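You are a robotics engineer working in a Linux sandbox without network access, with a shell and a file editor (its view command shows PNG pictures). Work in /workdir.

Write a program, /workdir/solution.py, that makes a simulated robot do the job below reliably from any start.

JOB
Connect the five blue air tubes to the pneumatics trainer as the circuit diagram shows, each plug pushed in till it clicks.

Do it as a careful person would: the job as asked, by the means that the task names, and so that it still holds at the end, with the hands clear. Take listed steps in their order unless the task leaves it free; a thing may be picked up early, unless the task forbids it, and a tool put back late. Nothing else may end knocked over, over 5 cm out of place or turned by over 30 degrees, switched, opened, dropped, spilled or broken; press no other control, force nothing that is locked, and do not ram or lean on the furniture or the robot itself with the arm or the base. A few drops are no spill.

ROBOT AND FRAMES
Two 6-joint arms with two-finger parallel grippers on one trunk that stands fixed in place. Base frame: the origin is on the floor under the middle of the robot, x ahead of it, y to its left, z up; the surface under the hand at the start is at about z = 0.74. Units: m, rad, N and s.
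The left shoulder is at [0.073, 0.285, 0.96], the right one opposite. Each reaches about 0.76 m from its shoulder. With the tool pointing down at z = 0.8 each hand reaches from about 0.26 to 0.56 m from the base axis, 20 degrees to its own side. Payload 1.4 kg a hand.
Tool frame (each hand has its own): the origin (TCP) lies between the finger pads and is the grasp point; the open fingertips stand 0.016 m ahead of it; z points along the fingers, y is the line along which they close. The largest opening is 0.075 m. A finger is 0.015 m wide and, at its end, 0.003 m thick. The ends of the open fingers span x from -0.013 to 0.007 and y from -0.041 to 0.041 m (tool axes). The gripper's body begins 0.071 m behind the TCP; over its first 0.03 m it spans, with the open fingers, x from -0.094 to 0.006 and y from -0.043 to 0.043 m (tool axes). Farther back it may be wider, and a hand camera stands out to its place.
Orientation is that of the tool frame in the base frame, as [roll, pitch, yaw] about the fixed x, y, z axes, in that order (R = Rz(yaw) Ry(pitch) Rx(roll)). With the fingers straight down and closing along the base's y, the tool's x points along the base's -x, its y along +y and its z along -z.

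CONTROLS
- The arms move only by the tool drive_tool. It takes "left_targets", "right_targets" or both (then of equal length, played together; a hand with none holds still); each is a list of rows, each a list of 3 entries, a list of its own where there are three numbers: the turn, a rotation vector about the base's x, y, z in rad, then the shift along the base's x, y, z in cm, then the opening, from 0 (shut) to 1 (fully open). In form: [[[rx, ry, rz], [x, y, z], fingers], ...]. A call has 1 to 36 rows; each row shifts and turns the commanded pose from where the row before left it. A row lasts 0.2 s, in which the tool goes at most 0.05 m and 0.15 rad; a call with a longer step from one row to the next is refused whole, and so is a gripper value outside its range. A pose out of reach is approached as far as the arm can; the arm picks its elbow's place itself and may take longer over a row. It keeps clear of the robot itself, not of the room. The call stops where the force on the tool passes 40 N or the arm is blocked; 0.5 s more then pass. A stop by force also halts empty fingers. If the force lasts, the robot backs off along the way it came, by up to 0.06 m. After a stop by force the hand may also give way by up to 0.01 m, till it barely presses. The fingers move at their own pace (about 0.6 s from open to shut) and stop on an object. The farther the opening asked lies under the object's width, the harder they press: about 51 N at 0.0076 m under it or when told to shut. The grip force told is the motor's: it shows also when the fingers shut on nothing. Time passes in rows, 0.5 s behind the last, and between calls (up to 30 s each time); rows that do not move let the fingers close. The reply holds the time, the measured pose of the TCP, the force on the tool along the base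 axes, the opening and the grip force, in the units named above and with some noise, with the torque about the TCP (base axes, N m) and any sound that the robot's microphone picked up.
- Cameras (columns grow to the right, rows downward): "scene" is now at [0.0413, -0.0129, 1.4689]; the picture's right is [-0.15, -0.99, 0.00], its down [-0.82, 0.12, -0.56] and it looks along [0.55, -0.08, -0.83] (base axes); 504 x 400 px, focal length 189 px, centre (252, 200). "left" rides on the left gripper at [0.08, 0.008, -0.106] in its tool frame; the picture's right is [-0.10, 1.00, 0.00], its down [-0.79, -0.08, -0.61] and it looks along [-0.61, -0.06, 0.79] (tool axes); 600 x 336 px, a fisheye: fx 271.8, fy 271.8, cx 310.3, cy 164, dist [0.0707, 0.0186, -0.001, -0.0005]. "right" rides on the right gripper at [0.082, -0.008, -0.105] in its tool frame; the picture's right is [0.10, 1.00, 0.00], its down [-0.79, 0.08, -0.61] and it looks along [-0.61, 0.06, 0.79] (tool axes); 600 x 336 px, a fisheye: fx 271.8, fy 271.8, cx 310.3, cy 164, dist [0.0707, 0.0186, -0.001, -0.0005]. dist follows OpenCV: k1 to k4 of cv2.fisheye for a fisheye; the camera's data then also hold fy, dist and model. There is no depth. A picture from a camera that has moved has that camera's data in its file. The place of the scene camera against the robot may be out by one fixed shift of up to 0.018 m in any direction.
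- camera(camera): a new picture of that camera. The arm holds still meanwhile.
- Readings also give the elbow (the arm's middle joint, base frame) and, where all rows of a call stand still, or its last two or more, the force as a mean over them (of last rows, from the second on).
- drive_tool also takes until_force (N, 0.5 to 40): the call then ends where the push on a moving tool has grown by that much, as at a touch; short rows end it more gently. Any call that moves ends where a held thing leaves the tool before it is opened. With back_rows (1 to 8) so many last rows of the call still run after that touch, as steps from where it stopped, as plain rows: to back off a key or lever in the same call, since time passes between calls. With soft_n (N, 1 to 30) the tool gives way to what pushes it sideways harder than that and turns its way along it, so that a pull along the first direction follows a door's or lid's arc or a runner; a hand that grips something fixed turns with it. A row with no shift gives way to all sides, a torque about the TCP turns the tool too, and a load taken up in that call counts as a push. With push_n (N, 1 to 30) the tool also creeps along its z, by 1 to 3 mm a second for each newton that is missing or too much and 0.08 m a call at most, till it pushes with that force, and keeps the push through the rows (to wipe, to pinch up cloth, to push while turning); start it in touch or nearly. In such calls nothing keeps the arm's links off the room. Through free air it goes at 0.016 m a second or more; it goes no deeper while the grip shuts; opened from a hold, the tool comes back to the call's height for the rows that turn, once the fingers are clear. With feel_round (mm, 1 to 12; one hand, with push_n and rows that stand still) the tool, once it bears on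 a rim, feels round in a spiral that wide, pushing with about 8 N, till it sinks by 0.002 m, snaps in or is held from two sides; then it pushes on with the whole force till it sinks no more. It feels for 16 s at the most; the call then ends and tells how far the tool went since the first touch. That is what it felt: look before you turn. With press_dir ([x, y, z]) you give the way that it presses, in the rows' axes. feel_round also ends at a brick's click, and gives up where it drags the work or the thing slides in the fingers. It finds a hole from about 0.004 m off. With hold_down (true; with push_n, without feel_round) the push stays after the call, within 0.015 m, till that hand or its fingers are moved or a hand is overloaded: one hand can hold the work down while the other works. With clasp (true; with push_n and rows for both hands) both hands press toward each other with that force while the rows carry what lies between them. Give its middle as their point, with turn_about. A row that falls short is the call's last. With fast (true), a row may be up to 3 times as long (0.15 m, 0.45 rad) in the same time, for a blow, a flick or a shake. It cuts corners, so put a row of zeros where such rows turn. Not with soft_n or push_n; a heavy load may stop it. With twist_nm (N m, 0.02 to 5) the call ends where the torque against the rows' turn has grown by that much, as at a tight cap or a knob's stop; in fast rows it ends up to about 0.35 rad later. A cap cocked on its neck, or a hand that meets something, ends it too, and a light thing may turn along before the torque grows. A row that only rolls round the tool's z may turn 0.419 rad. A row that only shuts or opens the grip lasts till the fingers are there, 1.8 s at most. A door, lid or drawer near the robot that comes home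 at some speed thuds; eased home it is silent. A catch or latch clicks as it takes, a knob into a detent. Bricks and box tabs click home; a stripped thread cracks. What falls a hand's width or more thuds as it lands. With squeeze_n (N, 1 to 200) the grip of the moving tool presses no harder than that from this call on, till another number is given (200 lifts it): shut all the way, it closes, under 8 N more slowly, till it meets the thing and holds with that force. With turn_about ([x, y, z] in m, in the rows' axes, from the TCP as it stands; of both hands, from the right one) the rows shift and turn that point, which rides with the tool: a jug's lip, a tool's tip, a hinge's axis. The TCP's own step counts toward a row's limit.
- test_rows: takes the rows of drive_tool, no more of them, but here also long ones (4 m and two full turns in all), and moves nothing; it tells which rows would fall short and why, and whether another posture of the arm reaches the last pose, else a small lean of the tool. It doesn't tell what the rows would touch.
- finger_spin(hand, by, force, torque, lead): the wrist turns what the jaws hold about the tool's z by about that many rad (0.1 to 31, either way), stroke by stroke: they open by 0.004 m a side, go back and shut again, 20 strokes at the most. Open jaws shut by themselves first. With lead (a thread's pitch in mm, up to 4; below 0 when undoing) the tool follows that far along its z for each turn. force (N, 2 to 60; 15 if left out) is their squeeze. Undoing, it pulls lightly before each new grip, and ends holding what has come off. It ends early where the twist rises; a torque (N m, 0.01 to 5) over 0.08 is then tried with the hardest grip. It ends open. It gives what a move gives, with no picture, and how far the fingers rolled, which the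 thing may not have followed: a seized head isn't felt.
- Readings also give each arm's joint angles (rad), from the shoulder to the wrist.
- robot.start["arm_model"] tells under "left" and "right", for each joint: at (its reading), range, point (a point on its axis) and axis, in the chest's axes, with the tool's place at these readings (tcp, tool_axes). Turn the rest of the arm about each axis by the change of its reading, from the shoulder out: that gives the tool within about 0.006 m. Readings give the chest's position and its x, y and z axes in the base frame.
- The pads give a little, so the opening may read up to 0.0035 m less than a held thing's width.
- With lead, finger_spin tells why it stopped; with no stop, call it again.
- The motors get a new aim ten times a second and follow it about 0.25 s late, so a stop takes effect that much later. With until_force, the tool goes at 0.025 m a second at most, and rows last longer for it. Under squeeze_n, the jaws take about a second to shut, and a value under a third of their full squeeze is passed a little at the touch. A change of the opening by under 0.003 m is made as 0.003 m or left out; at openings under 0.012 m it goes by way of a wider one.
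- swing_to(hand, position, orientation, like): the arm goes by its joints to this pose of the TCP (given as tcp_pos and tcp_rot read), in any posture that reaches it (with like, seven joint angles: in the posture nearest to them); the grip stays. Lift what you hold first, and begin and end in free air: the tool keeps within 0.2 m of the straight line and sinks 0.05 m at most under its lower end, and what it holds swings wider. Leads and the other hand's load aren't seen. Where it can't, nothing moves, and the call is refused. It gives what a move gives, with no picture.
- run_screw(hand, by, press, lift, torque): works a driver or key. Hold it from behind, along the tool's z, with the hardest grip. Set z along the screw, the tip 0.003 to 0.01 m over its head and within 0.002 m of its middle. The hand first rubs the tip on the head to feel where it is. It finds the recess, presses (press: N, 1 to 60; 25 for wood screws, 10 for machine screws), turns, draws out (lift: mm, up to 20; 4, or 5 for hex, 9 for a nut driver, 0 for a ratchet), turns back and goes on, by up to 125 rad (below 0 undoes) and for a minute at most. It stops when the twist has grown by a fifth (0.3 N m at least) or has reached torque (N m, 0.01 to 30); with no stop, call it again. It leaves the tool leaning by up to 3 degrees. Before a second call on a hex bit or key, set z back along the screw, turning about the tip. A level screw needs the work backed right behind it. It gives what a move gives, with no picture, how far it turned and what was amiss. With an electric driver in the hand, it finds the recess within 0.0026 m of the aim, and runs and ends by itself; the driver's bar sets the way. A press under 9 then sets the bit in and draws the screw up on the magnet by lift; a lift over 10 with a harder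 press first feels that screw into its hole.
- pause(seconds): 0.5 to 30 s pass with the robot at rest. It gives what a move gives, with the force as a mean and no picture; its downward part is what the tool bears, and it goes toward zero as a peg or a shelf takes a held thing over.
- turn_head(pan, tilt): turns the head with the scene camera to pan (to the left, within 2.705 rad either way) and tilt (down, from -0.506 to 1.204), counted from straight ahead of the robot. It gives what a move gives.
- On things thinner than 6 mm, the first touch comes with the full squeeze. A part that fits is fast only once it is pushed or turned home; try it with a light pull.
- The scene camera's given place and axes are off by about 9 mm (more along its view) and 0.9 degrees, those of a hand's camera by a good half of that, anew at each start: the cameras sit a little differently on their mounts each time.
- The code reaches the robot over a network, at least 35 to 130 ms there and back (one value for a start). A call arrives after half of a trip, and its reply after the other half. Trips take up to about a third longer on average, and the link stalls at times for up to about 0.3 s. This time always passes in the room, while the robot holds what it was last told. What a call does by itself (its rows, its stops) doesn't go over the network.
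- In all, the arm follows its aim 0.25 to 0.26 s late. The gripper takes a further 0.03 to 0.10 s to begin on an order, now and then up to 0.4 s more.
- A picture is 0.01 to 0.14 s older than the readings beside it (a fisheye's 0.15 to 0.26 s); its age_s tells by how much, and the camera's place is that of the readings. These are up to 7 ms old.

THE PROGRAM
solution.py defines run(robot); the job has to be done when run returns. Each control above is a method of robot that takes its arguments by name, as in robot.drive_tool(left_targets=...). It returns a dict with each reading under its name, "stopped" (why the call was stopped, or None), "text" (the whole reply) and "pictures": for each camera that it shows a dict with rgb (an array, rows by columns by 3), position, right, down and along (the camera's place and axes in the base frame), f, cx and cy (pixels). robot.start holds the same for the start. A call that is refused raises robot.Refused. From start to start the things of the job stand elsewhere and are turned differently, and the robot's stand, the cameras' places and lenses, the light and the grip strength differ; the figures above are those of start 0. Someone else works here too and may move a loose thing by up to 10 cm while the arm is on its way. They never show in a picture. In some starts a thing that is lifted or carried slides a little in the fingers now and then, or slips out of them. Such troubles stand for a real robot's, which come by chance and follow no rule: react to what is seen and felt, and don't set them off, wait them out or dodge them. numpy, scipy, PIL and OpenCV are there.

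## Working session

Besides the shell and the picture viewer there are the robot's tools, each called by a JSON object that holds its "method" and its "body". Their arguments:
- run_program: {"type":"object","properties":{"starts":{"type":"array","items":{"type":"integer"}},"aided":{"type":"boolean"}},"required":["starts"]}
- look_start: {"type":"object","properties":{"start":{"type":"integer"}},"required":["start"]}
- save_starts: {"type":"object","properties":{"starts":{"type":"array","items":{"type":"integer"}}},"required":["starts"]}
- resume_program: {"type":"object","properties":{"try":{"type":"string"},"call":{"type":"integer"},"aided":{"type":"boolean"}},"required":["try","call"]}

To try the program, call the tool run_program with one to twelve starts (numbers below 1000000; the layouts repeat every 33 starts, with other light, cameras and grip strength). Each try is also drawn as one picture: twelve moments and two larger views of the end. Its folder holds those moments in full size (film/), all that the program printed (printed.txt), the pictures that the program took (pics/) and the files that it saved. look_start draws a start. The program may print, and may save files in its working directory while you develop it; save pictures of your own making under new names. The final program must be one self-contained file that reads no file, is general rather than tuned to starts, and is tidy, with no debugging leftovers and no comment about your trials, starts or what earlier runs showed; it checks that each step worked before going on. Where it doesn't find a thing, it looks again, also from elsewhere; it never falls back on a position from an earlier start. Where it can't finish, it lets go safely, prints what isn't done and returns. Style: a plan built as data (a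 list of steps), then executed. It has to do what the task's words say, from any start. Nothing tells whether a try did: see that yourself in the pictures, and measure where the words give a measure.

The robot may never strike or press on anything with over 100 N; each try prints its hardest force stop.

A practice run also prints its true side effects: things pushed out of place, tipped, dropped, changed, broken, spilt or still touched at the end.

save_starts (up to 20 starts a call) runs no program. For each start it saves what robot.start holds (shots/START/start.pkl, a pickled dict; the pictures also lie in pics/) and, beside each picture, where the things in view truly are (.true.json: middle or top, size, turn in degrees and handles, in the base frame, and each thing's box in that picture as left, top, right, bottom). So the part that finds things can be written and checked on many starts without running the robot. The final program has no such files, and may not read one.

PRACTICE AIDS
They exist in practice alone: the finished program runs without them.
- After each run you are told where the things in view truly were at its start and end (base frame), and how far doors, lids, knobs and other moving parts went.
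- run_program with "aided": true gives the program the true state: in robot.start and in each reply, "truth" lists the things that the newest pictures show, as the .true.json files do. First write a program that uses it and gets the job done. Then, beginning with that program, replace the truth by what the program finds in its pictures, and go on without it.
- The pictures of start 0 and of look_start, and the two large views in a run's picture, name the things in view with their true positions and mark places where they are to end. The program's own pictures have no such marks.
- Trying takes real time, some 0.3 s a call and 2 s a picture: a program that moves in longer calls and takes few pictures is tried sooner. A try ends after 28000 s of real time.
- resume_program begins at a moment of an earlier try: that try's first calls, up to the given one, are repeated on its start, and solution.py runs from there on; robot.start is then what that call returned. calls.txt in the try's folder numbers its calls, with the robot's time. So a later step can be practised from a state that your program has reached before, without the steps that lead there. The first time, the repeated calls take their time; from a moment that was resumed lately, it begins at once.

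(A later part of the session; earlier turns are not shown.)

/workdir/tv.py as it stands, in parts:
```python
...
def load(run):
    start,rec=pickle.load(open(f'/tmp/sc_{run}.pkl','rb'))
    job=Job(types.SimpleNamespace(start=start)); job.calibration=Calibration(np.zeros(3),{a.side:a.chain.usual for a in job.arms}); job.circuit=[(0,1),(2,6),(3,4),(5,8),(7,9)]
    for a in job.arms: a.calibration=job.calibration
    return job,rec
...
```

```bash
cd /workdir; cat src/4_grasp.py src/9_debug.py; cat t52.py; cat dev_log.py dev_run.py dev_resume.py dev_x1.py dev_cap.py build.sh final.py mkstate.py ed.py
```

```text
# ---------------------------------------------------------------- grasps

@dataclass
class Grasp:
    """A way to take a plug: the hand's tilt against it, the place along it, the opening.

    The plug then goes into `port`, or the hand drags it through the poses of `way`.
    """
    arm: Arm
    plug: Plug
    tilt: float = 0.45
    place: float = -0.01
    gap: float = 0.03
    cost: float = 0.0
    port: int = None
    way: list = None

    @property
    def hand(self):
        """The tool's pose, with the fingertips level with the plug's underside."""
        lowest = 0.016 * np.cos(self.tilt) + 0.0055 * np.sin(self.tilt)
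        return self.plug.frame @ hand_pose([self.place, 0, lowest - PLUG_RADIUS], self.tilt)

    def hindrance(self, obstacles, table):
        """How deep the fingers, on their way down, would come into other things."""
        hand = self.hand
        x, y, z = apply(inverse(hand), obstacles[:, :3]).T
        radius, kind = obstacles[:, 3:].T
        front = np.interp(z, [-0.035, -0.01, 0.0085, 0.016], [-0.046, -0.024, -0.0125, -0.005])
        thickness = np.interp(z, [-0.062, -0.03, -0.008, 0.016], [0.025, 0.012, 0.004, 0.003])
        beside = np.max([front - x, x - 0.0055, z - 0.016], 0) - radius
        outside = abs(y) - self.gap / 2 - radius
        struck = np.maximum(beside, outside - np.where(kind == RIGID, thickness, 0.003))
        brushed = np.maximum(beside, outside - thickness)
        corners = [[x, side * (self.gap / 2 + 0.004), z] for side in (-1, 1)
                   for x, z in ((0.0055, 0.016), (-0.0125, 0.0085), (-0.024, -0.01))]
        to_trainer = -apply(inverse(table) @ hand, corners)[:, 0].max()
        overhang = apply(inverse(table) @ hand, HAND_OUTLINE)[:, 1].max() - SIDE_ROOM
        return (max(0.003 - min(struck.min(initial=1), to_trainer), 0)
                + 0.15 * max(0.003 - brushed.min(initial=1), 0) + 0.2 * max(overhang, 0))


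def best_grasp(arm, plug, obstacles, table, tilts, places=(-0.010, -0.006, -0.014)):
    """The least hindered grasp; `tilts` gives the extra cost of each tilt that may be used."""
    grasps = []
    for tilt, extra in tilts.items():
        room = arm.room(Grasp(arm, plug, tilt).hand)
        if room > 0.02:
            for place, gap in itertools.product(places, (0.03, 0.024, 0.019)):
                grasp = Grasp(arm, plug, tilt, place, gap)
                depth = grasp.hindrance(obstacles, table)
                grasp.cost = (400 * depth + 1000 * max(depth - 0.005, 0) + extra + 2 * max(0.15 - room, 0)
                              + 40 * abs(place - places[0]) + 20 * (0.03 - gap))
                grasps.append(grasp)
    return min(grasps, key=lambda grasp: grasp.cost, default=None)


def crowding(plug, obstacles, table):
    """How badly a plug would lie that is expected somewhere near the given place."""
    return 150 * Grasp(None, plug, gap=0.045).hindrance(obstacles, table)


def drag_cost(start, end, obstacles):
    """The cost of moving shut fingers over the table: the way, and how far they push hanging tubes."""
    fixed = obstacles[obstacles[:, 4] != LOOSE]
    way = np.linspace(start[:2, 3], end[:2, 3], 20)
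    gaps = np.linalg.norm(way[:, None] - fixed[:, :2], axis=-1) - fixed[:, 3] - 0.01
    touching = np.maximum.accumulate((gaps < 0).any(1))
    length = np.linalg.norm(way[-1] - way[0])
    pushed = length * touching.mean()
    return (3 * length + 30 * pushed + 200 * max(pushed - 0.035, 0)
            + 20 * (gaps[:, fixed[:, 4] == RIGID] < 0.005).any())


class TipSearch:
    """Where the held plug's tip truly is against where it is thought to be, as weighted guesses.

    The camera leaves most doubt along its line of sight; each touch at the port narrows it.
    """

    MOUTH_RADIUS, FACE_RADIUS = 0.0025, 0.008
    MOUTH_DEPTH, FACE_DEPTH, WALL_DEPTH = 0.0039, 0.002, 0.013

    def __init__(self, sight, count=6000):
        random = np.random.default_rng(0)

        def scatter(usual, rare):
            spread = np.where(random.random((count, 1)) < 0.8, usual, rare)
            return spread * random.normal(size=spread.shape)

        self.errors = scatter([0.0012], [0.005]) * sight + scatter([0.0009] * 3, [0.0025] * 3)
        self.weights = np.full(count, 1 / count)

    def _radii(self, tip):
        return np.linalg.norm((tip + self.errors)[:, 1:], axis=1)

    def _weigh(self, likelihood):
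        self.weights = self.weights * likelihood / (self.weights @ likelihood)

    def chance(self, tip):
        """That the tip, thought to be at this place, is in the port's mouth."""
        return self.weights @ (self._radii(tip) < self.MOUTH_RADIUS)

    def best_aim(self):
        aims = -self.errors[np.random.default_rng(0).choice(len(self.weights), 150, p=self.weights)]
        near = self.weights * (self._radii(max(aims, key=self.chance)) < self.MOUTH_RADIUS)
        return -near @ self.errors / near.sum()

    def touched(self, tip):
        radii = self._radii(tip)
        depths = np.select([radii < self.MOUTH_RADIUS, radii < self.FACE_RADIUS],
                           [self.MOUTH_DEPTH, self.FACE_DEPTH], self.WALL_DEPTH)
        self._weigh(np.exp(-0.5 * ((tip[0] + self.errors[:, 0] - depths) / 0.0007) ** 2) + 0.003)

    def missed(self, tip):
        self._weigh(np.where(self._radii(tip) < self.MOUTH_RADIUS, 0.08, 1))




ROBOT = None
def debug(*items):
    with np.printoptions(suppress=True, precision=3, linewidth=200):
        text=' '.join(str(np.array(i) if isinstance(i, list) and i and isinstance(i[0], (float, np.floating)) else (round(float(i), 4) if isinstance(i, (float, np.floating)) else (i.round(1) if isinstance(i,np.ndarray) and i.dtype.kind=='f' and abs(i).max()>1.01 else i))) for i in items)
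    if ROBOT is None: print(text)
    else: ROBOT.note(text)
def true_plugs():
    return [t for t in (getattr(ROBOT,'truth',None) or []) if t['name']=='tube plug']
def debug_error(frame):
    T=true_plugs()
    if not T: return None
    t=min(T,key=lambda t:np.linalg.norm(t['centre']-frame[:3,3]))
    return np.r_[(frame[:3,3]-t['centre'])*1e3,(np.degrees(np.arctan2(frame[1,0],frame[0,0]))-t['yaw'])%180-90,np.degrees(np.arcsin(frame[2,0])),t['tilt']-90]
def debug_scene(scene):
    if ROBOT is not None: ROBOT.scene(scene)
def debug_partner(scene,seated,plug):
    T=true_plugs()
    if len(T)%2 or not T: return plug
    i=int(np.argmin([np.linalg.norm(t['centre']-seated.centre) for t in T])); c=np.array(T[i^1]['centre'])
    right=min(scene.loose,key=lambda p:np.linalg.norm(p.centre-c),default=None)
    if right is None or np.linalg.norm(right.centre-c)>0.012: debug('PARTNER NOT FOUND',c); return plug
    debug('partner','ok' if right is plug else 'WRONG',(c-seated.centre)*1e3,np.degrees(right.yaw))
    return right
JOB=None
def debug_job(job):
    global JOB
    JOB=job
VOTES=[]
def debug_votes(v):
    k=v.argmax(); VOTES.append((round(float(v[k]),1),round(float(v[abs(np.arange(len(v))-k)>10].max()),1),int(k-150))); debug('votes',VOTES[-1])
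"""t52.py LOGRUN PICRUN seated pair pic,pic,pic,pic ... : rebuild scenes of an unlogged run from its pictures"""
import sys,pickle,types,numpy as np,lib,cv2
from core import *
import core
np.set_printoptions(suppress=True,precision=3,linewidth=200)
def make_job(logrun):
    log,ex=pickle.load(open(f'runs/{logrun}/log.pkl','rb'))
    job=Job(types.SimpleNamespace(start=log[0][2])); c=job.calibration=Calibration(ex['extra'][:3],{a.side:a.chain.usual for a in job.arms}); job.circuit=[(0,1),(2,6),(3,4),(5,8),(7,9)]
    c.values=c.prior=ex['extra']; c.spread=c.spread*0.01; c.covariance=np.diag(c.spread**2)
    for a in job.arms: a.calibration=c
    return job
def scene_of(job,picrun,names,gap=0.024):
    shots=[]
    for n in names:
        arm=job.arms['right' in n]; p=lib.loadpic(f'runs/{picrun}/pics/{n}.png'); p['dist']=np.array(p['dist'])
        arm.read=Camera(p).read_frame@inverse(arm.camera_in_tool); arm.angles=arm.chain.solve(arm.read)[0]; arm.gap=gap
        arm.robot=types.SimpleNamespace(camera=lambda camera:{'pictures':{camera:p}})
        shots.append(arm.look(job.landmarks())); job.busy=arm
    return Scene(shots,job.calibration,job.seated,[p for p in job.circuit if job.is_done(p)])
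if __name__=='__main__':
    job=make_job(sys.argv[1]); job.seated=set(eval(sys.argv[3])); pair=eval(sys.argv[4])
    for names in sys.argv[5:]:
        sc=scene_of(job,sys.argv[2],names.split(','))
        print([(apply(inverse(sc.table),p.centre).round(3).tolist(),round(p.yaw,2)) for p in sc.loose])
        wishes=list(job.other_end_wishes(sc,*pair))
        for w in wishes:
            print('wish',apply(inverse(sc.table),w.plug.centre),w.doubt)
            for g in list(job.direct_grasps(sc,w))+sorted(job.dragging_grasps(sc,w),key=lambda g:g.cost)[:6]:
                print('  ',g.arm.side,g.port,apply(inverse(sc.table),g.plug.centre),round(g.plug.yaw,2),g.tilt,g.place,g.gap,'cost',round(g.cost,2),'hind',round(g.hindrance(sc.obstacles(w.plug),sc.table)*1e3,1))
        print('seated tube',apply(inverse(sc.table),sc.curve(sc.seated[pair[0]])[:12:2]))

import pickle, traceback
class Logged:
    """robot proxy that records every call"""
    def __init__(s, robot):
        global ROBOT
        ROBOT=s; s._r=robot; s.start=robot.start; s.Refused=robot.Refused; s.log=[('start',{},robot.start)]; s.truth=robot.start.get('truth'); s.notes=[]; s.scenes=[]; s.extra={}
    def __getattr__(s, name):
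        def call(**kw):
            r=getattr(s._r,name)(**kw); s.log.append((name,kw,r))
            if name=='camera': s.truth=r.get('truth')
            if 'heard' in r['text'] and 'snap' not in r['text']: s.note('HEARD '+r['text'].split('heard')[1][:60])
            return r
        return call
    def note(s,text): s.notes.append(f'{len(s.log)-1} {text}')
    def scene(s,scene):
        s.scenes.append((len(s.log)-1,[(sh.read_frame,sh.frame) for sh in scene.shots],sorted(scene.seated)))
    def dump(s,extra=None):
        open('notes.txt','w').write('\n'.join(s.notes)+'\n'); pickle.dump((s.log,dict(s.extra,scenes=s.scenes,extra=extra)),open('log.pkl','wb'))

_run=run
def run(robot):
    robot=Logged(robot)
    try: _run(robot); robot.camera(camera='scene')
    except Exception: debug(traceback.format_exc()); print(traceback.format_exc()[-200:])
    finally: print('calls',len(robot.log)); robot.dump(JOB.calibration.values)
def load_job(robot):
    class U(pickle.Unpickler):
        def persistent_load(s,k): return robot if k=='robot' else None
        def find_class(s,mod,name): return globals()[name] if mod=='sol' else super().find_class(mod,name)
    return U(open('/workdir/state.pkl','rb')).load()

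def run(robot):
    global JOB
    robot=Logged(robot); job,loc=load_job(robot); JOB=job; job.tilts={}
    for s in job.calibration.sightings:
        if not hasattr(s,'camera'): s.camera=s.shot; s.slack=Calibration.USUAL_SLACK
    for a in job.arms: a._note(robot.start) if 'left_tcp_pos' in robot.start else None
    try:
        for step in connecting_steps(job)[:N_STEPS]+leaving_steps(job): execute(step,robot)
        robot.camera(camera='scene')
    except Exception: debug(traceback.format_exc()); print(traceback.format_exc()[-200:])
    finally: print('calls',len(robot.log),job.seated); robot.dump(JOB.calibration.values)
N_STEPS=1; ATTEMPTS=7

class Cap(BaseException): pass
_run=run
def run(robot):
    robot=Logged(robot)
    class Capped:
        start=robot.start; Refused=robot.Refused
        def __getattr__(s,name):
            if len(robot.log)>CAP: raise Cap()
            return getattr(robot,name)
    try: _run(Capped()); robot.camera(camera='scene')
    except Cap: print('capped')
    except Exception: debug(traceback.format_exc()); print(traceback.format_exc()[-200:])
    finally: print('calls',len(robot.log)); robot.dump(JOB.calibration.values)
#!/bin/bash
# ./build.sh [dev files...] : core.py = src/*.py ; solution.py = core + dev files
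cd /workdir; cat src/[0-9]_*.py > core.py; cat core.py "$@" > solution.py
"""build the clean solution.py"""
import glob,re,ast
s=''.join(open(f).read().strip('\n')+'\n\n\n' for f in sorted(glob.glob('src/[0-6]_*.py')))
s='\n'.join(l for l in s.split('\n') if 'debug' not in l).rstrip('\n')+'\n'
open('solution.py','w').write(s); t=ast.parse(s)
for i,l in enumerate(s.split('\n'),1):
    if len(l)>120 or l!=l.rstrip(): print('line',i,len(l))
names=re.findall(r'\w+',s)
for n in ast.walk(t):
    if isinstance(n,(ast.FunctionDef,ast.ClassDef)) and names.count(n.name)<2 and not n.name.startswith('__'): print('unused',n.name)
    if isinstance(n,ast.Name) and isinstance(n.ctx,ast.Store) and n.id.isupper() and names.count(n.id)<2: print('unused',n.id)
    if isinstance(n,ast.FunctionDef):
        st={m.id for m in ast.walk(n) if isinstance(m,ast.Name) and isinstance(m.ctx,ast.Store)}|{a.arg for a in n.args.args}
        ld={m.id for m in ast.walk(n) if isinstance(m,ast.Name) and isinstance(m.ctx,ast.Load)}
        if st-ld-{'_','self'}: print('unused in',n.name,st-ld-{'_','self'})
print(len(s.split('\n')),'lines; open/pickle/truth:',re.findall(r'open\(|pickle|truth|import \w+',s))
"""replay a logged run offline up to a call and pickle the Job:  mkstate.py RUN CALL"""
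import sys,pickle,types,copyreg,io,os,numpy as np
class Stop(BaseException): pass
def replay(run,call=10**9,source=None,hook=None):
    log,ex=pickle.load(open(f'/workdir/runs/{run}/log.pkl','rb'))
    m=types.ModuleType('sol'); sys.modules['sol']=m
    exec(compile(open(source or f'/workdir/runs/{run}/solution.py').read(),'sol','exec'),m.__dict__)
    out={}
    class R:
        start=log[0][2]; Refused=RuntimeError; n=0
        def __getattr__(s,name):
            def f(**kw):
                if R.n>=min(call,len(log)-1):
                    if not out:
                        fr=sys._getframe(); loc={}
                        while fr: loc={**fr.f_locals,**loc} if fr.f_code.co_filename=='sol' else loc; fr=fr.f_back
                        job=getattr(m,'JOB',None) or loc['job']
                        for a in job.arms:
                            c=m.Arm(R,a.side)
                            for n,k,r in log[1:R.n+1]:
                                if n=='camera': continue
                                c._note(r)
                                for w,p,o in k.get(a.side+'_targets',[]): c.command=m.advanced(c.command,np.r_[np.array(p)/100,w]); c.opening=o
                                if r['stopped'] and a.side+'_targets' in k: c.command=c.read
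                            a.command,a.opening=c.command,c.opening
                        out.update(job=job,loc=loc,blob=dumps(m,(job,{k:loc[k] for k in('held','port','pair') if k in loc})))
                    raise Stop
                R.n+=1; assert log[R.n][0]==name,(R.n,name,log[R.n][0]); return log[R.n][2]
            return f
    m.Logged.dump=lambda s,*a:None
    if hook: hook(m)
    try: m.run(R())
    except Stop: pass
    return m,out
def dumps(m,obj):
    class P(pickle.Pickler):
        def persistent_id(s,o):
            if isinstance(o,m.Logged): return 'robot'
            if isinstance(o,np.ndarray) and o.size>50000: return 'none'
    f=io.BytesIO(); P(f).dump(obj); return f.getvalue()
if __name__=='__main__':
    m,out=replay(sys.argv[1],int(sys.argv[2])); open('/workdir/state.pkl','wb').write(out['blob']); print(len(out['blob']),out['job'].seated)
def sub(path,old,new):
    s=open(path).read(); assert s.count(old)==1,(path,old[:60],s.count(old)); open(path,'w').write(s.replace(old,new))
def between(path,start,end,new):
    s=open(path).read(); assert s.count(start)==1,(start,s.count(start)); a=s.index(start); b=s.index(end,a) if end else len(s); open(path,'w').write(s[:a]+new+s[b:])
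```

```bash
cd /workdir; cat src/0_base.py; ls runs | tail -40
```

```text
"""Connect five air tubes to a pneumatics trainer as its circuit diagram shows.

The hand cameras are first calibrated on the trainer's ports, which also
locates the trainer.  The diagram is read and turned into a list of steps.
Each step finds a plug, takes it, measures how it sits in the fingers and
pushes it into its port until the click is heard.

Poses are 4 x 4 matrices in the base frame; units are m, rad and N.  A "read"
pose is what the motors report, a "true" pose is the calibrated one.
"""
import itertools
from dataclasses import dataclass, field

import cv2
import numpy as np

TABLE_HEIGHT = 0.74

# The trainer's frame: origin in the mouth of the air port, x into the ports, z up.
PORT_NAMES = ("air", "valve 1", "valve 2", "valve 4", "yellow IN", "yellow OUT",
              "green IN", "green OUT", "cylinder A", "cylinder B")
PORT_COLOURS = ("red", "grey", "grey", "grey", "yellow", "yellow", "green", "green", "grey", "grey")
PORT_Y = -np.array([0, 0.080, 0.125, 0.170, 0.2427, 0.2877, 0.3577, 0.4027, 0.4732, 0.5972])
PORTS = np.column_stack([0 * PORT_Y, PORT_Y, 0 * PORT_Y])
PORT_HEIGHT = 0.045
SIDE_ROOM = 0.18

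# The diagram repeats the row of ports, smaller, on a board that leans back.
DIAGRAM_SCALE = 0.6015
DIAGRAM_LEAN = np.radians(30)
DOTS = DIAGRAM_SCALE * (PORTS - (PORTS[0] + PORTS[-1]) / 2)

# A plug along its axis, from its middle toward its tip.
PLUG_RADIUS, COLLAR_RADIUS = 0.006, 0.0055
PLUG_REAR, COLLAR, COLLAR_END, BODY_END, PLUG_TIP = -0.021, -0.0165, -0.012, 0.012, 0.021
TUBE_RADIUS = 0.003
TUBE_LENGTH = 0.364
TUBE_SPAN = 0.087
SEATED = -0.011

FULL_OPENING = 0.075
FINGERTIP = np.array([0.005, 0.0398, 0.016])
FINGER_OUTLINE = np.array([[0.0055, 0.0454, -0.0114], [0.0055, 0.0407, 0.016],
                           [0.005, 0.0379, 0.016], [-0.0055, 0.0379, 0.016],
                           [-0.0125, 0.0379, 0.0085], [-0.0135, 0.0379, -0.0114]])
HAND_OUTLINE = np.array([[-0.094, -0.06, -0.09], [-0.094, 0.06, -0.09], [0, -0.06, -0.09],
                         [0, 0.06, -0.09], [0.1, -0.025, -0.11], [0.1, 0.025, -0.11]])

X_AXIS, Y_AXIS, Z_AXIS = np.eye(3)


class Trouble(Exception):
    """A step did not work out."""


# ---------------------------------------------------------------- geometry

def unit(vector):
    return vector / np.linalg.norm(vector, axis=-1, keepdims=True)


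def rotation(vector):
    return cv2.Rodrigues(np.array(vector, float))[0]


def rotation_vector(matrix):
    return cv2.Rodrigues(np.array(matrix, float))[0].ravel()


def orthonormal(matrix):
    left, _, right = np.linalg.svd(np.array(matrix, float))
    return left @ right


def pose(position=(0, 0, 0), turn=np.eye(3)):
    result = np.eye(4)
    result[:3, :3], result[:3, 3] = turn, position
    return result


def inverse(frame):
    return pose(-frame[:3, :3].T @ frame[:3, 3], frame[:3, :3].T)


def apply(frame, points):
    return np.asarray(points) @ frame[:3, :3].T + frame[:3, 3]


def shifted(frame, offset):
    return pose(offset) @ frame


def turn_about(point, vector):
    turn = rotation(vector)
    return pose(point - turn @ point, turn)


def difference(start, end):
    """Shift and rotation vector from one pose to another, as six numbers."""
    return np.r_[end[:3, 3] - start[:3, 3], rotation_vector(end[:3, :3] @ start[:3, :3].T)]


def advanced(frame, step):
    return pose(frame[:3, 3] + step[:3], rotation(step[3:]) @ frame[:3, :3])


def hand_pose(position, tilt, yaw=0.0):
    """Fingers down, then tilted so that they point ahead along the given yaw."""
    return pose(position, rotation(yaw * Z_AXIS) @ rotation((np.pi - tilt) * Y_AXIS))


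def direction(yaw, pitch=0.0):
    return np.stack([np.cos(yaw) * np.cos(pitch), np.sin(yaw) * np.cos(pitch),
                     np.sin(pitch) + 0 * yaw], axis=-1)


def wrapped(angle):
    return (angle + np.pi) % (2 * np.pi) - np.pi


def jacobian(function, values, step=1e-5):
    base = function(values)
    columns = [(function(values + delta) - base) / step for delta in step * np.eye(len(values))]
    return base, np.column_stack(columns)


@dataclass
class Posture:
    """Where the joints are, roughly what gravity puts on them, and how they shift the tool."""
    points: np.ndarray
    axes: np.ndarray
    torques: np.ndarray
    levers: np.ndarray


class Chain:
    """Kinematics of one arm."""

    def __init__(self, model, chest):
        self.live = [j for j, axis in enumerate(model["axis"]) if np.any(axis)]
        self.zero = np.array(model["at"])[self.live]
        self.limits = np.array(model["range"])[self.live]
        self.points = apply(chest, np.array(model["point"])[self.live])
        self.axes = unit(np.array(model["axis"])[self.live] @ chest[:3, :3].T)
        self.tool = chest @ pose(model["tcp"], orthonormal(model["tool_axes"]).T)
        usual = hand_pose([0.4, 0.3 * np.sign(self.points[0, 1]), 0.85], 0.0)
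        self.usual = self.posture(self.solve(usual)[0])

    def forward(self, angles):
        """The tool's pose, and a point on and the axis of every joint."""
        motion, points, axes = np.eye(4), [], []
        for point, axis, angle in zip(self.points, self.axes, angles - self.zero):
            points.append(apply(motion, point))
            axes.append(motion[:3, :3] @ axis)
            motion = motion @ turn_about(point, axis * angle)
        return motion @ self.tool, np.array(points), np.array(axes)

    def jacobian(self, angles, point):
        _, points, axes = self.forward(angles)
        return np.vstack([np.cross(axes, point - points).T, axes.T])

    def solve(self, target):
        """Joint angles for a pose, and how far the tool then stays from it."""
        angles = self.zero.copy()
        now, wanted = (frame[:3, 3] - self.points[0] for frame in (self.tool, target))
        angles[0] += self.axes[0, 2] * wrapped(np.arctan2(wanted[1], wanted[0])
                                               - np.arctan2(now[1], now[0]))
        weights = np.repeat([1, 0.2], 3)
        for _ in range(30):
            tool, points, axes = self.forward(angles)
            error = weights * difference(tool, target)
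            if np.linalg.norm(error) < 2e-5:
                break
            slope = weights[:, None] * np.vstack([np.cross(axes, tool[:3, 3] - points).T, axes.T])
            step = np.linalg.solve(slope.T @ slope + 1e-4 * np.eye(6), slope.T @ error)
            angles = np.clip(angles + step / max(1, abs(step).max() / 0.5), *self.limits.T)
        return angles, np.linalg.norm(error)

    def posture(self, angles):
        tool, points, axes = self.forward(angles)
        centres = np.array([points[1:3].mean(0), points[2:4].mean(0), points[4], points[5],
                            apply(tool, [-0.03, 0, -0.09])])
        weights = -9.81 * np.outer([1.2, 1.0, 0.45, 0.4, 0.7], Z_AXIS)
        torques = [axes[j] @ np.cross(centres - points[j], weights)[max(j - 1, 0):].sum(0)
                   for j in range(6)]
        return Posture(points, axes, np.array(torques), np.cross(axes, tool[:3, 3] - points).T)


# ---------------------------------------------------------------- pictures

class Camera:
    """The lens of one picture and its pose: as read, and as best known (`frame`)."""

    def __init__(self, picture):
        self.centre = np.array([picture["cx"], picture["cy"]])
        self.focal = np.array([picture["f"], picture.get("fy", picture["f"])])
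        self.distortion = picture["dist"] if picture.get("model") == "fisheye" else None
        axes = orthonormal([picture["right"], picture["down"], picture["along"]]).T
        self.read_frame = self.frame = pose(picture["position"], axes)

    def pixels(self, points, frame=None):
        x, y, z = np.moveaxis(apply(inverse(self.frame if frame is None else frame), points), -1, 0)
        if self.distortion is None:
            scale = 1 / np.maximum(z, 1e-3)
        else:
            radius = np.hypot(x, y) + 1e-12
            scale = self._bent(np.arctan2(radius, z)) / radius
        return self.centre + self.focal * np.stack([x * scale, y * scale], axis=-1)

    def _bent(self, angle):
        return angle * np.polyval(np.r_[self.distortion[::-1], 1], angle ** 2)

    def rays(self, pixels):
        flat = (np.asarray(pixels) - self.centre) / self.focal
        radius = np.linalg.norm(flat, axis=-1, keepdims=True) + 1e-12
        angle = np.arctan(radius)
        if self.distortion is not None:
            angles = np.linspace(0, 1.6, 800)
            angle = np.interp(radius, self._bent(angles), angles)
        local = np.concatenate([flat / radius * np.sin(angle), np.cos(angle)], axis=-1)
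        return local @ self.frame[:3, :3].T


class Shot(Camera):
    """A picture; one of a hand camera also gets its sighting and colour layers."""

    def __init__(self, picture):
        super().__init__(picture)
        self.rgb = np.asarray(picture["rgb"], np.float32)
        self.sighting = self.layers = None

    def sample(self, image, points, outside=0.0):
        return sample(image, self.pixels(points), outside)


def sample(image, pixels, outside=0.0):
    """Bilinear samples of an image at an array of (column, row) places."""
    flat = np.asarray(pixels, np.float32).reshape(-1, 2)
    padded = np.vstack([flat, np.zeros((1024 - len(flat) % 1024, 2), np.float32)])
    values = cv2.remap(image, padded.reshape(-1, 1024, 2), None, cv2.INTER_LINEAR,
                       borderValue=(outside,) * 4)
    values = values.reshape((len(padded),) + image.shape[2:])[:len(flat)]
    return values.reshape(np.shape(pixels)[:-1] + image.shape[2:])


def plane_grid(frame, rows, columns, step):
    """Points of a frame's xy plane: x runs with the rows, y with the columns."""
    x, y = np.meshgrid(np.arange(*rows, step), np.arange(*columns, step), indexing="ij")
    return apply(frame, np.stack([x, y, 0 * x], axis=-1))


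def blurred(image, sigma):
    return cv2.GaussianBlur(image, (0, 0), sigma)


def blueness(rgb):
    return (rgb[..., 2] - rgb[..., 0]) / (rgb.sum(-1) + 30)


def ring_samples(image, radius, count=8):
    """The image as seen from `count` places on a circle about each pixel."""
    size = image.shape[::-1]
    return np.array([cv2.warpAffine(image, np.c_[np.eye(2), radius * direction(angle)[:2]], size,
                                    borderMode=cv2.BORDER_REPLICATE)
                     for angle in np.arange(count) * 2 * np.pi / count])


def peaks(image, allowed, spacing):
    """Local maxima as (column, row) with sub-pixel precision, the highest first."""
    top = (image >= cv2.dilate(image, np.ones((spacing, spacing), np.uint8))) & allowed
    rows, columns = np.add(np.nonzero(top[1:-1, 1:-1]), 1)
    middle = image[rows, columns]

    def vertex(before, after):
        return 0.5 * (before - after) / np.minimum(before - 2 * middle + after, -1e-9)

    places = np.column_stack([columns + vertex(image[rows, columns - 1], image[rows, columns + 1]),
                              rows + vertex(image[rows - 1, columns], image[rows + 1, columns])])
    return places[np.argsort(-middle)]


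032_start127
032_start130
032_start131
033_start111
034_start111
035_start1000
035_start1004
035_start1008
035_start1012
035_start1016
035_start1020
035_start1024
035_start1028
035_start1032
036_start1001
036_start1006
036_start1009
036_start1015
036_start1017
036_start1019
036_start1026
036_start1029
036_start1031
037_start1017
038_start1017
038_start1040
039_start1100
039_start1104
039_start1108
039_start1112
039_start1116
039_start1120
039_start1124
039_start1128
039_start1132
040_start115
041_start115
042_start1108
042_start1132
043_start115
```

```bash
cd /workdir; export OMP_NUM_THREADS=1 OPENBLAS_NUM_THREADS=1; ./build.sh dev_log.py dev_run.py; python3 t52.py 042_start1132 039_start1132 0,1,3,4,6 6,2 313_right,315_right,317_right,320_right; cat t53.py t54.py | head -80; cat runs/039_start1132/printed.txt; grep -n "pop" runs/039_start1132/calls.txt | head; grep -c snap runs/039_start1132/calls.txt; head -5 runs/039_start1132/calls.txt
```

```text
[([-0.047, -0.339, 0.007], np.float64(-0.56)), ([-0.038, -0.57, 0.006], np.float64(-0.03)), ([-0.037, -0.487, 0.006], np.float64(-0.02)), ([-0.055, -0.396, 0.009], np.float64(-1.07)), ([-0.045, -0.367, 0.005], np.float64(-0.12))]
certainty 16.302
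wish [-0.055 -0.396  0.009] 0.0
   right 2 [-0.055 -0.396  0.009] -1.07 0.6 -0.01 0.03 cost 1.25 hind 0.4
   left None [-0.162 -0.282  0.014] -2.75 0.35 -0.0 0.024 cost 2.86 hind 0.0
   right None [-0.162 -0.282  0.014] 0.4 0.0 -0.0 0.019 cost 2.93 hind 0.4
   left None [-0.093 -0.324  0.009] -1.15 0.35 -0.0 0.019 cost 4.54 hind 5.5
   right None [-0.093 -0.324  0.009] -1.15 0.35 -0.0 0.019 cost 4.54 hind 5.5
   right None [-0.055 -0.396  0.009] -1.07 0.35 -0.01 0.024 cost 5.0 hind 0.0
   right None [-0.176 -0.293  0.014] 0.94 0.0 -0.0 0.03 cost 5.28 hind 0.0
seated tube [[-0.032 -0.358  0.045]
 [-0.044 -0.358  0.044]
 [-0.056 -0.358  0.042]
 [-0.068 -0.358  0.041]
 [-0.08  -0.358  0.039]
 [-0.091 -0.358  0.034]]
import sys,re; runs=sys.argv[2:]; out=sys.argv[1]; sys.argv[1:]=['core']
from t40 import *
rows=[]
for run in runs:
    G={}; cur=None
    for l in open(f'runs/{run}/notes.txt'):
        w=l.split()
        if len(w)<2: continue
        if w[1]=='GRASP':
            m=re.match(r'(\d+) GRASP \[(\d), (\d)\] (\w+) (\w+) \[(.*?)\]',l); cur=G[int(m[1])]=dict(run=run,call=int(m[1]),pair=(int(m[2]),int(m[3])),port=m[5],pos=np.array(m[6].split(),float),lags=[],trouble='',resync=0)
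        elif w[1]=='lag' and cur: cur['lags'].append(np.linalg.norm(np.array(l.split('[')[1].split(']')[0].split(),float)))
        elif w[1]=='TROUBLE' and cur: cur['trouble']=' '.join(w[2:])
        elif w[1]=='resync' and cur: cur['resync']+=1
    for call,job,shots,T in scenes(run):
        g=G.get(call)
        if not g: continue
        g['started']=g['pair'][0] in job.seated; g['cross']=[]
        if g['port']!='None' and job.seated:
            sc=Scene(shots,job.calibration,job.seated,[p for p in job.circuit if job.is_done(p)])
            plug=min(sc.loose,key=lambda p:np.linalg.norm(apply(inverse(sc.table),p.centre)-g['pos']))
            own=np.vstack([plug.at(np.arange(0.015,-0.02,-0.006)),sc.curve(plug)[:25]])
            for port,seat in sc.seated.items():
                fix=np.vstack([seat.at(np.arange(0.009,-0.02,-0.006)),sc.curve(seat)[:18]])
                d=np.linalg.norm(own[:,None,:2]-fix[:,:2],axis=-1)+(own[:,None,2]>fix[:,2]-0.004)
                if d.min()<0.006: i,j=np.unravel_index(d.argmin(),d.shape); g['cross'].append((port,int(i*6-36),int(j*6)))
        rows.append(g)
pickle.dump(rows,open(out,'wb'))
import pickle,numpy as np
rows=pickle.load(open('/tmp/e1.pkl','rb'))+pickle.load(open('/tmp/e2.pkl','rb'))
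for name,sel in (('first',lambda g:g['port']!='None' and not g['started']),('second',lambda g:g['port']!='None' and g['started']),('drag first',lambda g:g['port']=='None' and not g['started']),('drag second',lambda g:g['port']=='None' and g['started'])):
    L=[max(g['lags']) for g in rows if sel(g) and g['lags']]; print(name,len(L),np.percentile(L,[5,50,90,95,99,100]).round(1))
for g in rows:
    if g['lags'] and (g['cross'] or max(g['lags'])>11 or g['trouble']): print(g['run'],g['call'],g['pair'],g['port'],g['started'],g['cross'],'lag',round(max(g['lags']),1),int(np.argmax(g['lags'])),len(g['lags']),g['resync'],g['trouble'])
While connecting valve 2 to green IN: the tube is caught
While connecting valve 2 to green IN: the tube is caught
While connecting valve 2 to green IN: the tube is caught
While connecting valve 2 to green IN: the tube is caught
All five tubes are connected.
0
1 1.4 s drive_tool
2 3.5 s drive_tool
3 4.6 s turn_head
4 5.7 s pause
5 5.7 s camera
```

```bash
cd /workdir; cat runs/043_start115/notes.txt | tail -60; cat dev_x4.py dev_x2.py
```

```text
2 stopped left stopped in row 9 (left hand): the arm was blocked; the commanded pose is now the measured one
17 HEARD : pop
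stops so far: 1
def run(robot):
    global JOB
    robot=Logged(robot); job,loc=load_job(robot); JOB=job
    for a in job.arms: a._note(robot.start)
    arm=job.busy; held,port=loc['held'],loc['port']; along=job.port_frame(port)[:3,0]; tip=apply(held,PLUG_TIP*X_AXIS)
    def tell(what,c):
        r=robot.camera(camera=arm.side); p=job.port_frame(port)[:3,3]
        t=min(true_plugs(),key=lambda t:np.linalg.norm(t['centre']-p))
        print(what,'plug',t['centre'],t['yaw'],'tcp',round(arm.read[0,3],4),'snap' if arm.clicks>c else '',arm.gap,str(robot.log[-2][2].get('stopped'))[:70], robot.log[-2][2]['text'].split('heard')[1][:20] if 'heard' in robot.log[-2][2].get('text','') else '')
    try:
        tell('start',arm.clicks); c=arm.clicks; arm.press(shifted(arm.read,0.003*along),tip,along,[5,26,26,26,5]); tell('first',c)
        def depth():
            p=job.port_frame(port)[:3,3]; return min(true_plugs(),key=lambda t:np.linalg.norm(t['centre']-p))['centre'][0]
        def act(f,shift=0.0):
            arm.glide(arm.read,stride=0.02,rest=1); c=arm.clicks
            arm.press(shifted(arm.read,shift*along),tip,along,[0,f,f,f,0] if f<0 else [5,f,f,f,5]); tell(f'{f}',c)
        for goal in (0.477,0.476,0.475):
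            f=11.5
            while depth()>goal+1e-4 and f<16: act(-f); f+=0.5
            if depth()<0.473: break
            for g in (12,15,18,21):
                act(g)
                if depth()>0.4785: break
        print([r.get('heard') for n,k,r in robot.log if r.get('heard')])
    except Exception: print(traceback.format_exc()[-400:])
    finally: robot.dump(JOB.calibration.values)

def run(robot):
    global JOB
    robot=Logged(robot); job,loc=load_job(robot); JOB=job; job.tilts={}
    arm=job.arms[0]; held,port=loc['held'],loc['port']; frame=job.port_frame(port); along=frame[:3,0]; tip=apply(held, PLUG_TIP * X_AXIS)
    tp=lambda: apply(inverse(frame) @ arm.true, tip)
    arm.glide(arm.read, shifted(arm.read, -(0.015 + max(tp()[0], 0)) * along), stride=0.02)
    print('back',tp()*1e3,arm.clicks); arm.regrip(); print('regrip',tp()*1e3,arm.gap)
    job.push_home(arm,held,port); print('pushed',tp()*1e3,arm.clicks,robot.notes)
    job.let_go(arm)
```

```bash
cd /workdir; cat runs/043_start115/printed.txt; cat runs/041_start115/printed.txt; export OMP_NUM_THREADS=1; cat > t55.py <<'E'
import pickle,glob,collections,os,sys
C=collections.Counter()
for f in sorted(glob.glob('runs/03[0-4]_*/log.pkl')+glob.glob('runs/04*/log.pkl')):
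    try: log,ex=pickle.load(open(f,'rb'))
    except Exception as e: continue
    for n,k,r in log:
        if r.get('heard') or 'heard' in r.get('text',''): C[n,str(r.get('heard'))]+=1
        if 'pop' in r.get('text','') and 'pop' not in str(r.get('heard')): C['pop in text']+=1
    print(f,sum('snap' in r.get('text','') for n,k,r in log),sum('pop' in r.get('text','') for n,k,r in log),flush=True)
    del log
print(C)
E
python3 t55.py | tail -60
```

```text
start plug [0.475, 0.275, 0.785] -90.0 tcp 0.4662  0.0103 None 
first plug [0.479, 0.275, 0.785] -90.0 tcp 0.4686 snap 0.0103 stopped in row 9 (left hand): the arm was blocked; the commanded pose  : snap
stops so far:
-11.5 plug [0.479, 0.275, 0.785] -90.0 tcp 0.4694  0.0103 None 
-12.0 plug [0.477, 0.275, 0.785] -90.0 tcp 0.4683  0.0103 None 
12 plug [0.479, 0.275, 0.785] -90.0 tcp 0.4708  0.0103 None 
-11.5 plug [0.477, 0.275, 0.785] -90.0 tcp 0.4682  0.0103 None 
-12.0 plug [0.469, 0.277, 0.781] -89.0 tcp 0.4605  0.0103 None : pop
stops so far: 
['snap', 'pop']
start plug [0.475, 0.275, 0.785] -90.0 tcp 0.4662  0.0103 None 
first plug [0.479, 0.275, 0.785] -90.0 tcp 0.4687 snap 0.0103 stopped in row 9 (left hand): the arm was blocked; the commanded pose  : snap
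stops so far:
pull 6 plug [0.479, 0.275, 0.785] -90.0 tcp 0.4695  0.0103 None 
  push 12 plug [0.479, 0.275, 0.785] -90.0 tcp 0.4711  0.0103 None 
  push 22 plug [0.479, 0.275, 0.785] -90.0 tcp 0.469  0.0103 stopped in row 8 (left hand): the arm was blocked; the commanded pose  
pull 9 plug [0.479, 0.275, 0.785] -90.0 tcp 0.4696  0.0103 None 
  push 12 plug [0.479, 0.275, 0.785] -90.0 tcp 0.4711  0.0103 None 
  push 22 plug [0.479, 0.275, 0.786] -90.0 tcp 0.469  0.0103 stopped in row 9 (left hand): the arm was blocked; the commanded pose  
pull 12 plug [0.478, 0.275, 0.786] -90.0 tcp 0.469  0.0103 None 
  push 12 plug [0.479, 0.275, 0.786] -89.0 tcp 0.4711  0.0103 None 
  push 22 plug [0.478, 0.275, 0.786] -89.0 tcp 0.4694  0.0103 stopped in row 8 (left hand): the arm was blocked; the commanded pose  
pull 15 plug [0.469, 0.276, 0.78] -89.0 tcp 0.4615  0.0103 None : pop
stops so far: 
  push 12 plug [0.469, 0.277, 0.779] -89.0 tcp 0.4628  0.0103 None 
  push 22 plug [0.465, 0.277, 0.779] -88.0 tcp 0.4492  0.0103 stopped in row 9 (left hand): the arm was blocked; the commanded pose  
pull 18 plug [0.474, 0.279, 0.777] -88.0 tcp 0.4654  0.0103 None 
  push 12 plug [0.482, 0.281, 0.773] -88.0 tcp 0.4747  0.0103 None 
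  push 22 plug [0.475, 0.281, 0.771] -88.0 tcp 0.4596  0.0103 stopped in row 8 (left hand): the force on the tool passed its limit a 
pull 21 plug [0.48, 0.284, 0.769] -87.0 tcp 0.4721  0.0103 None 
  push 12 plug [0.48, 0.283, 0.769] -88.0 tcp 0.4738  0.0103 None 
  push 22 plug [0.472, 0.283, 0.767] -88.0 tcp 0.4547  0.0103 stopped in row 7 (left hand): the force on the tool passed its limit a 
runs/030_start34/log.pkl 10 0
runs/030_start51/log.pkl 10 0
runs/030_start52/log.pkl 10 0
runs/030_start55/log.pkl 10 0
runs/030_start57/log.pkl 10 0
runs/030_start58/log.pkl 10 0
runs/030_start59/log.pkl 10 0
runs/030_start62/log.pkl 10 0
runs/030_start63/log.pkl 10 0
runs/031_start101/log.pkl 10 0
runs/031_start106/log.pkl 10 0
runs/031_start108/log.pkl 10 0
runs/031_start109/log.pkl 10 0
runs/031_start111/log.pkl 10 0
runs/031_start112/log.pkl 10 0
runs/031_start113/log.pkl 10 0
runs/031_start114/log.pkl 10 0
runs/031_start132/log.pkl 10 0
runs/032_start115/log.pkl 10 0
runs/032_start116/log.pkl 10 0
runs/032_start119/log.pkl 10 0
runs/032_start120/log.pkl 10 0
runs/032_start122/log.pkl 10 0
runs/032_start126/log.pkl 10 0
runs/032_start127/log.pkl 10 0
runs/032_start130/log.pkl 10 0
runs/032_start131/log.pkl 10 0
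runs/034_start111/log.pkl 2 0
runs/041_start115/log.pkl 1 1
runs/042_start1108/log.pkl 10 0
runs/042_start1132/log.pkl 10 0
runs/043_start115/log.pkl 1 1
Counter({('drive_tool', 'snap'): 294, ('drive_tool', 'pop'): 2})
```

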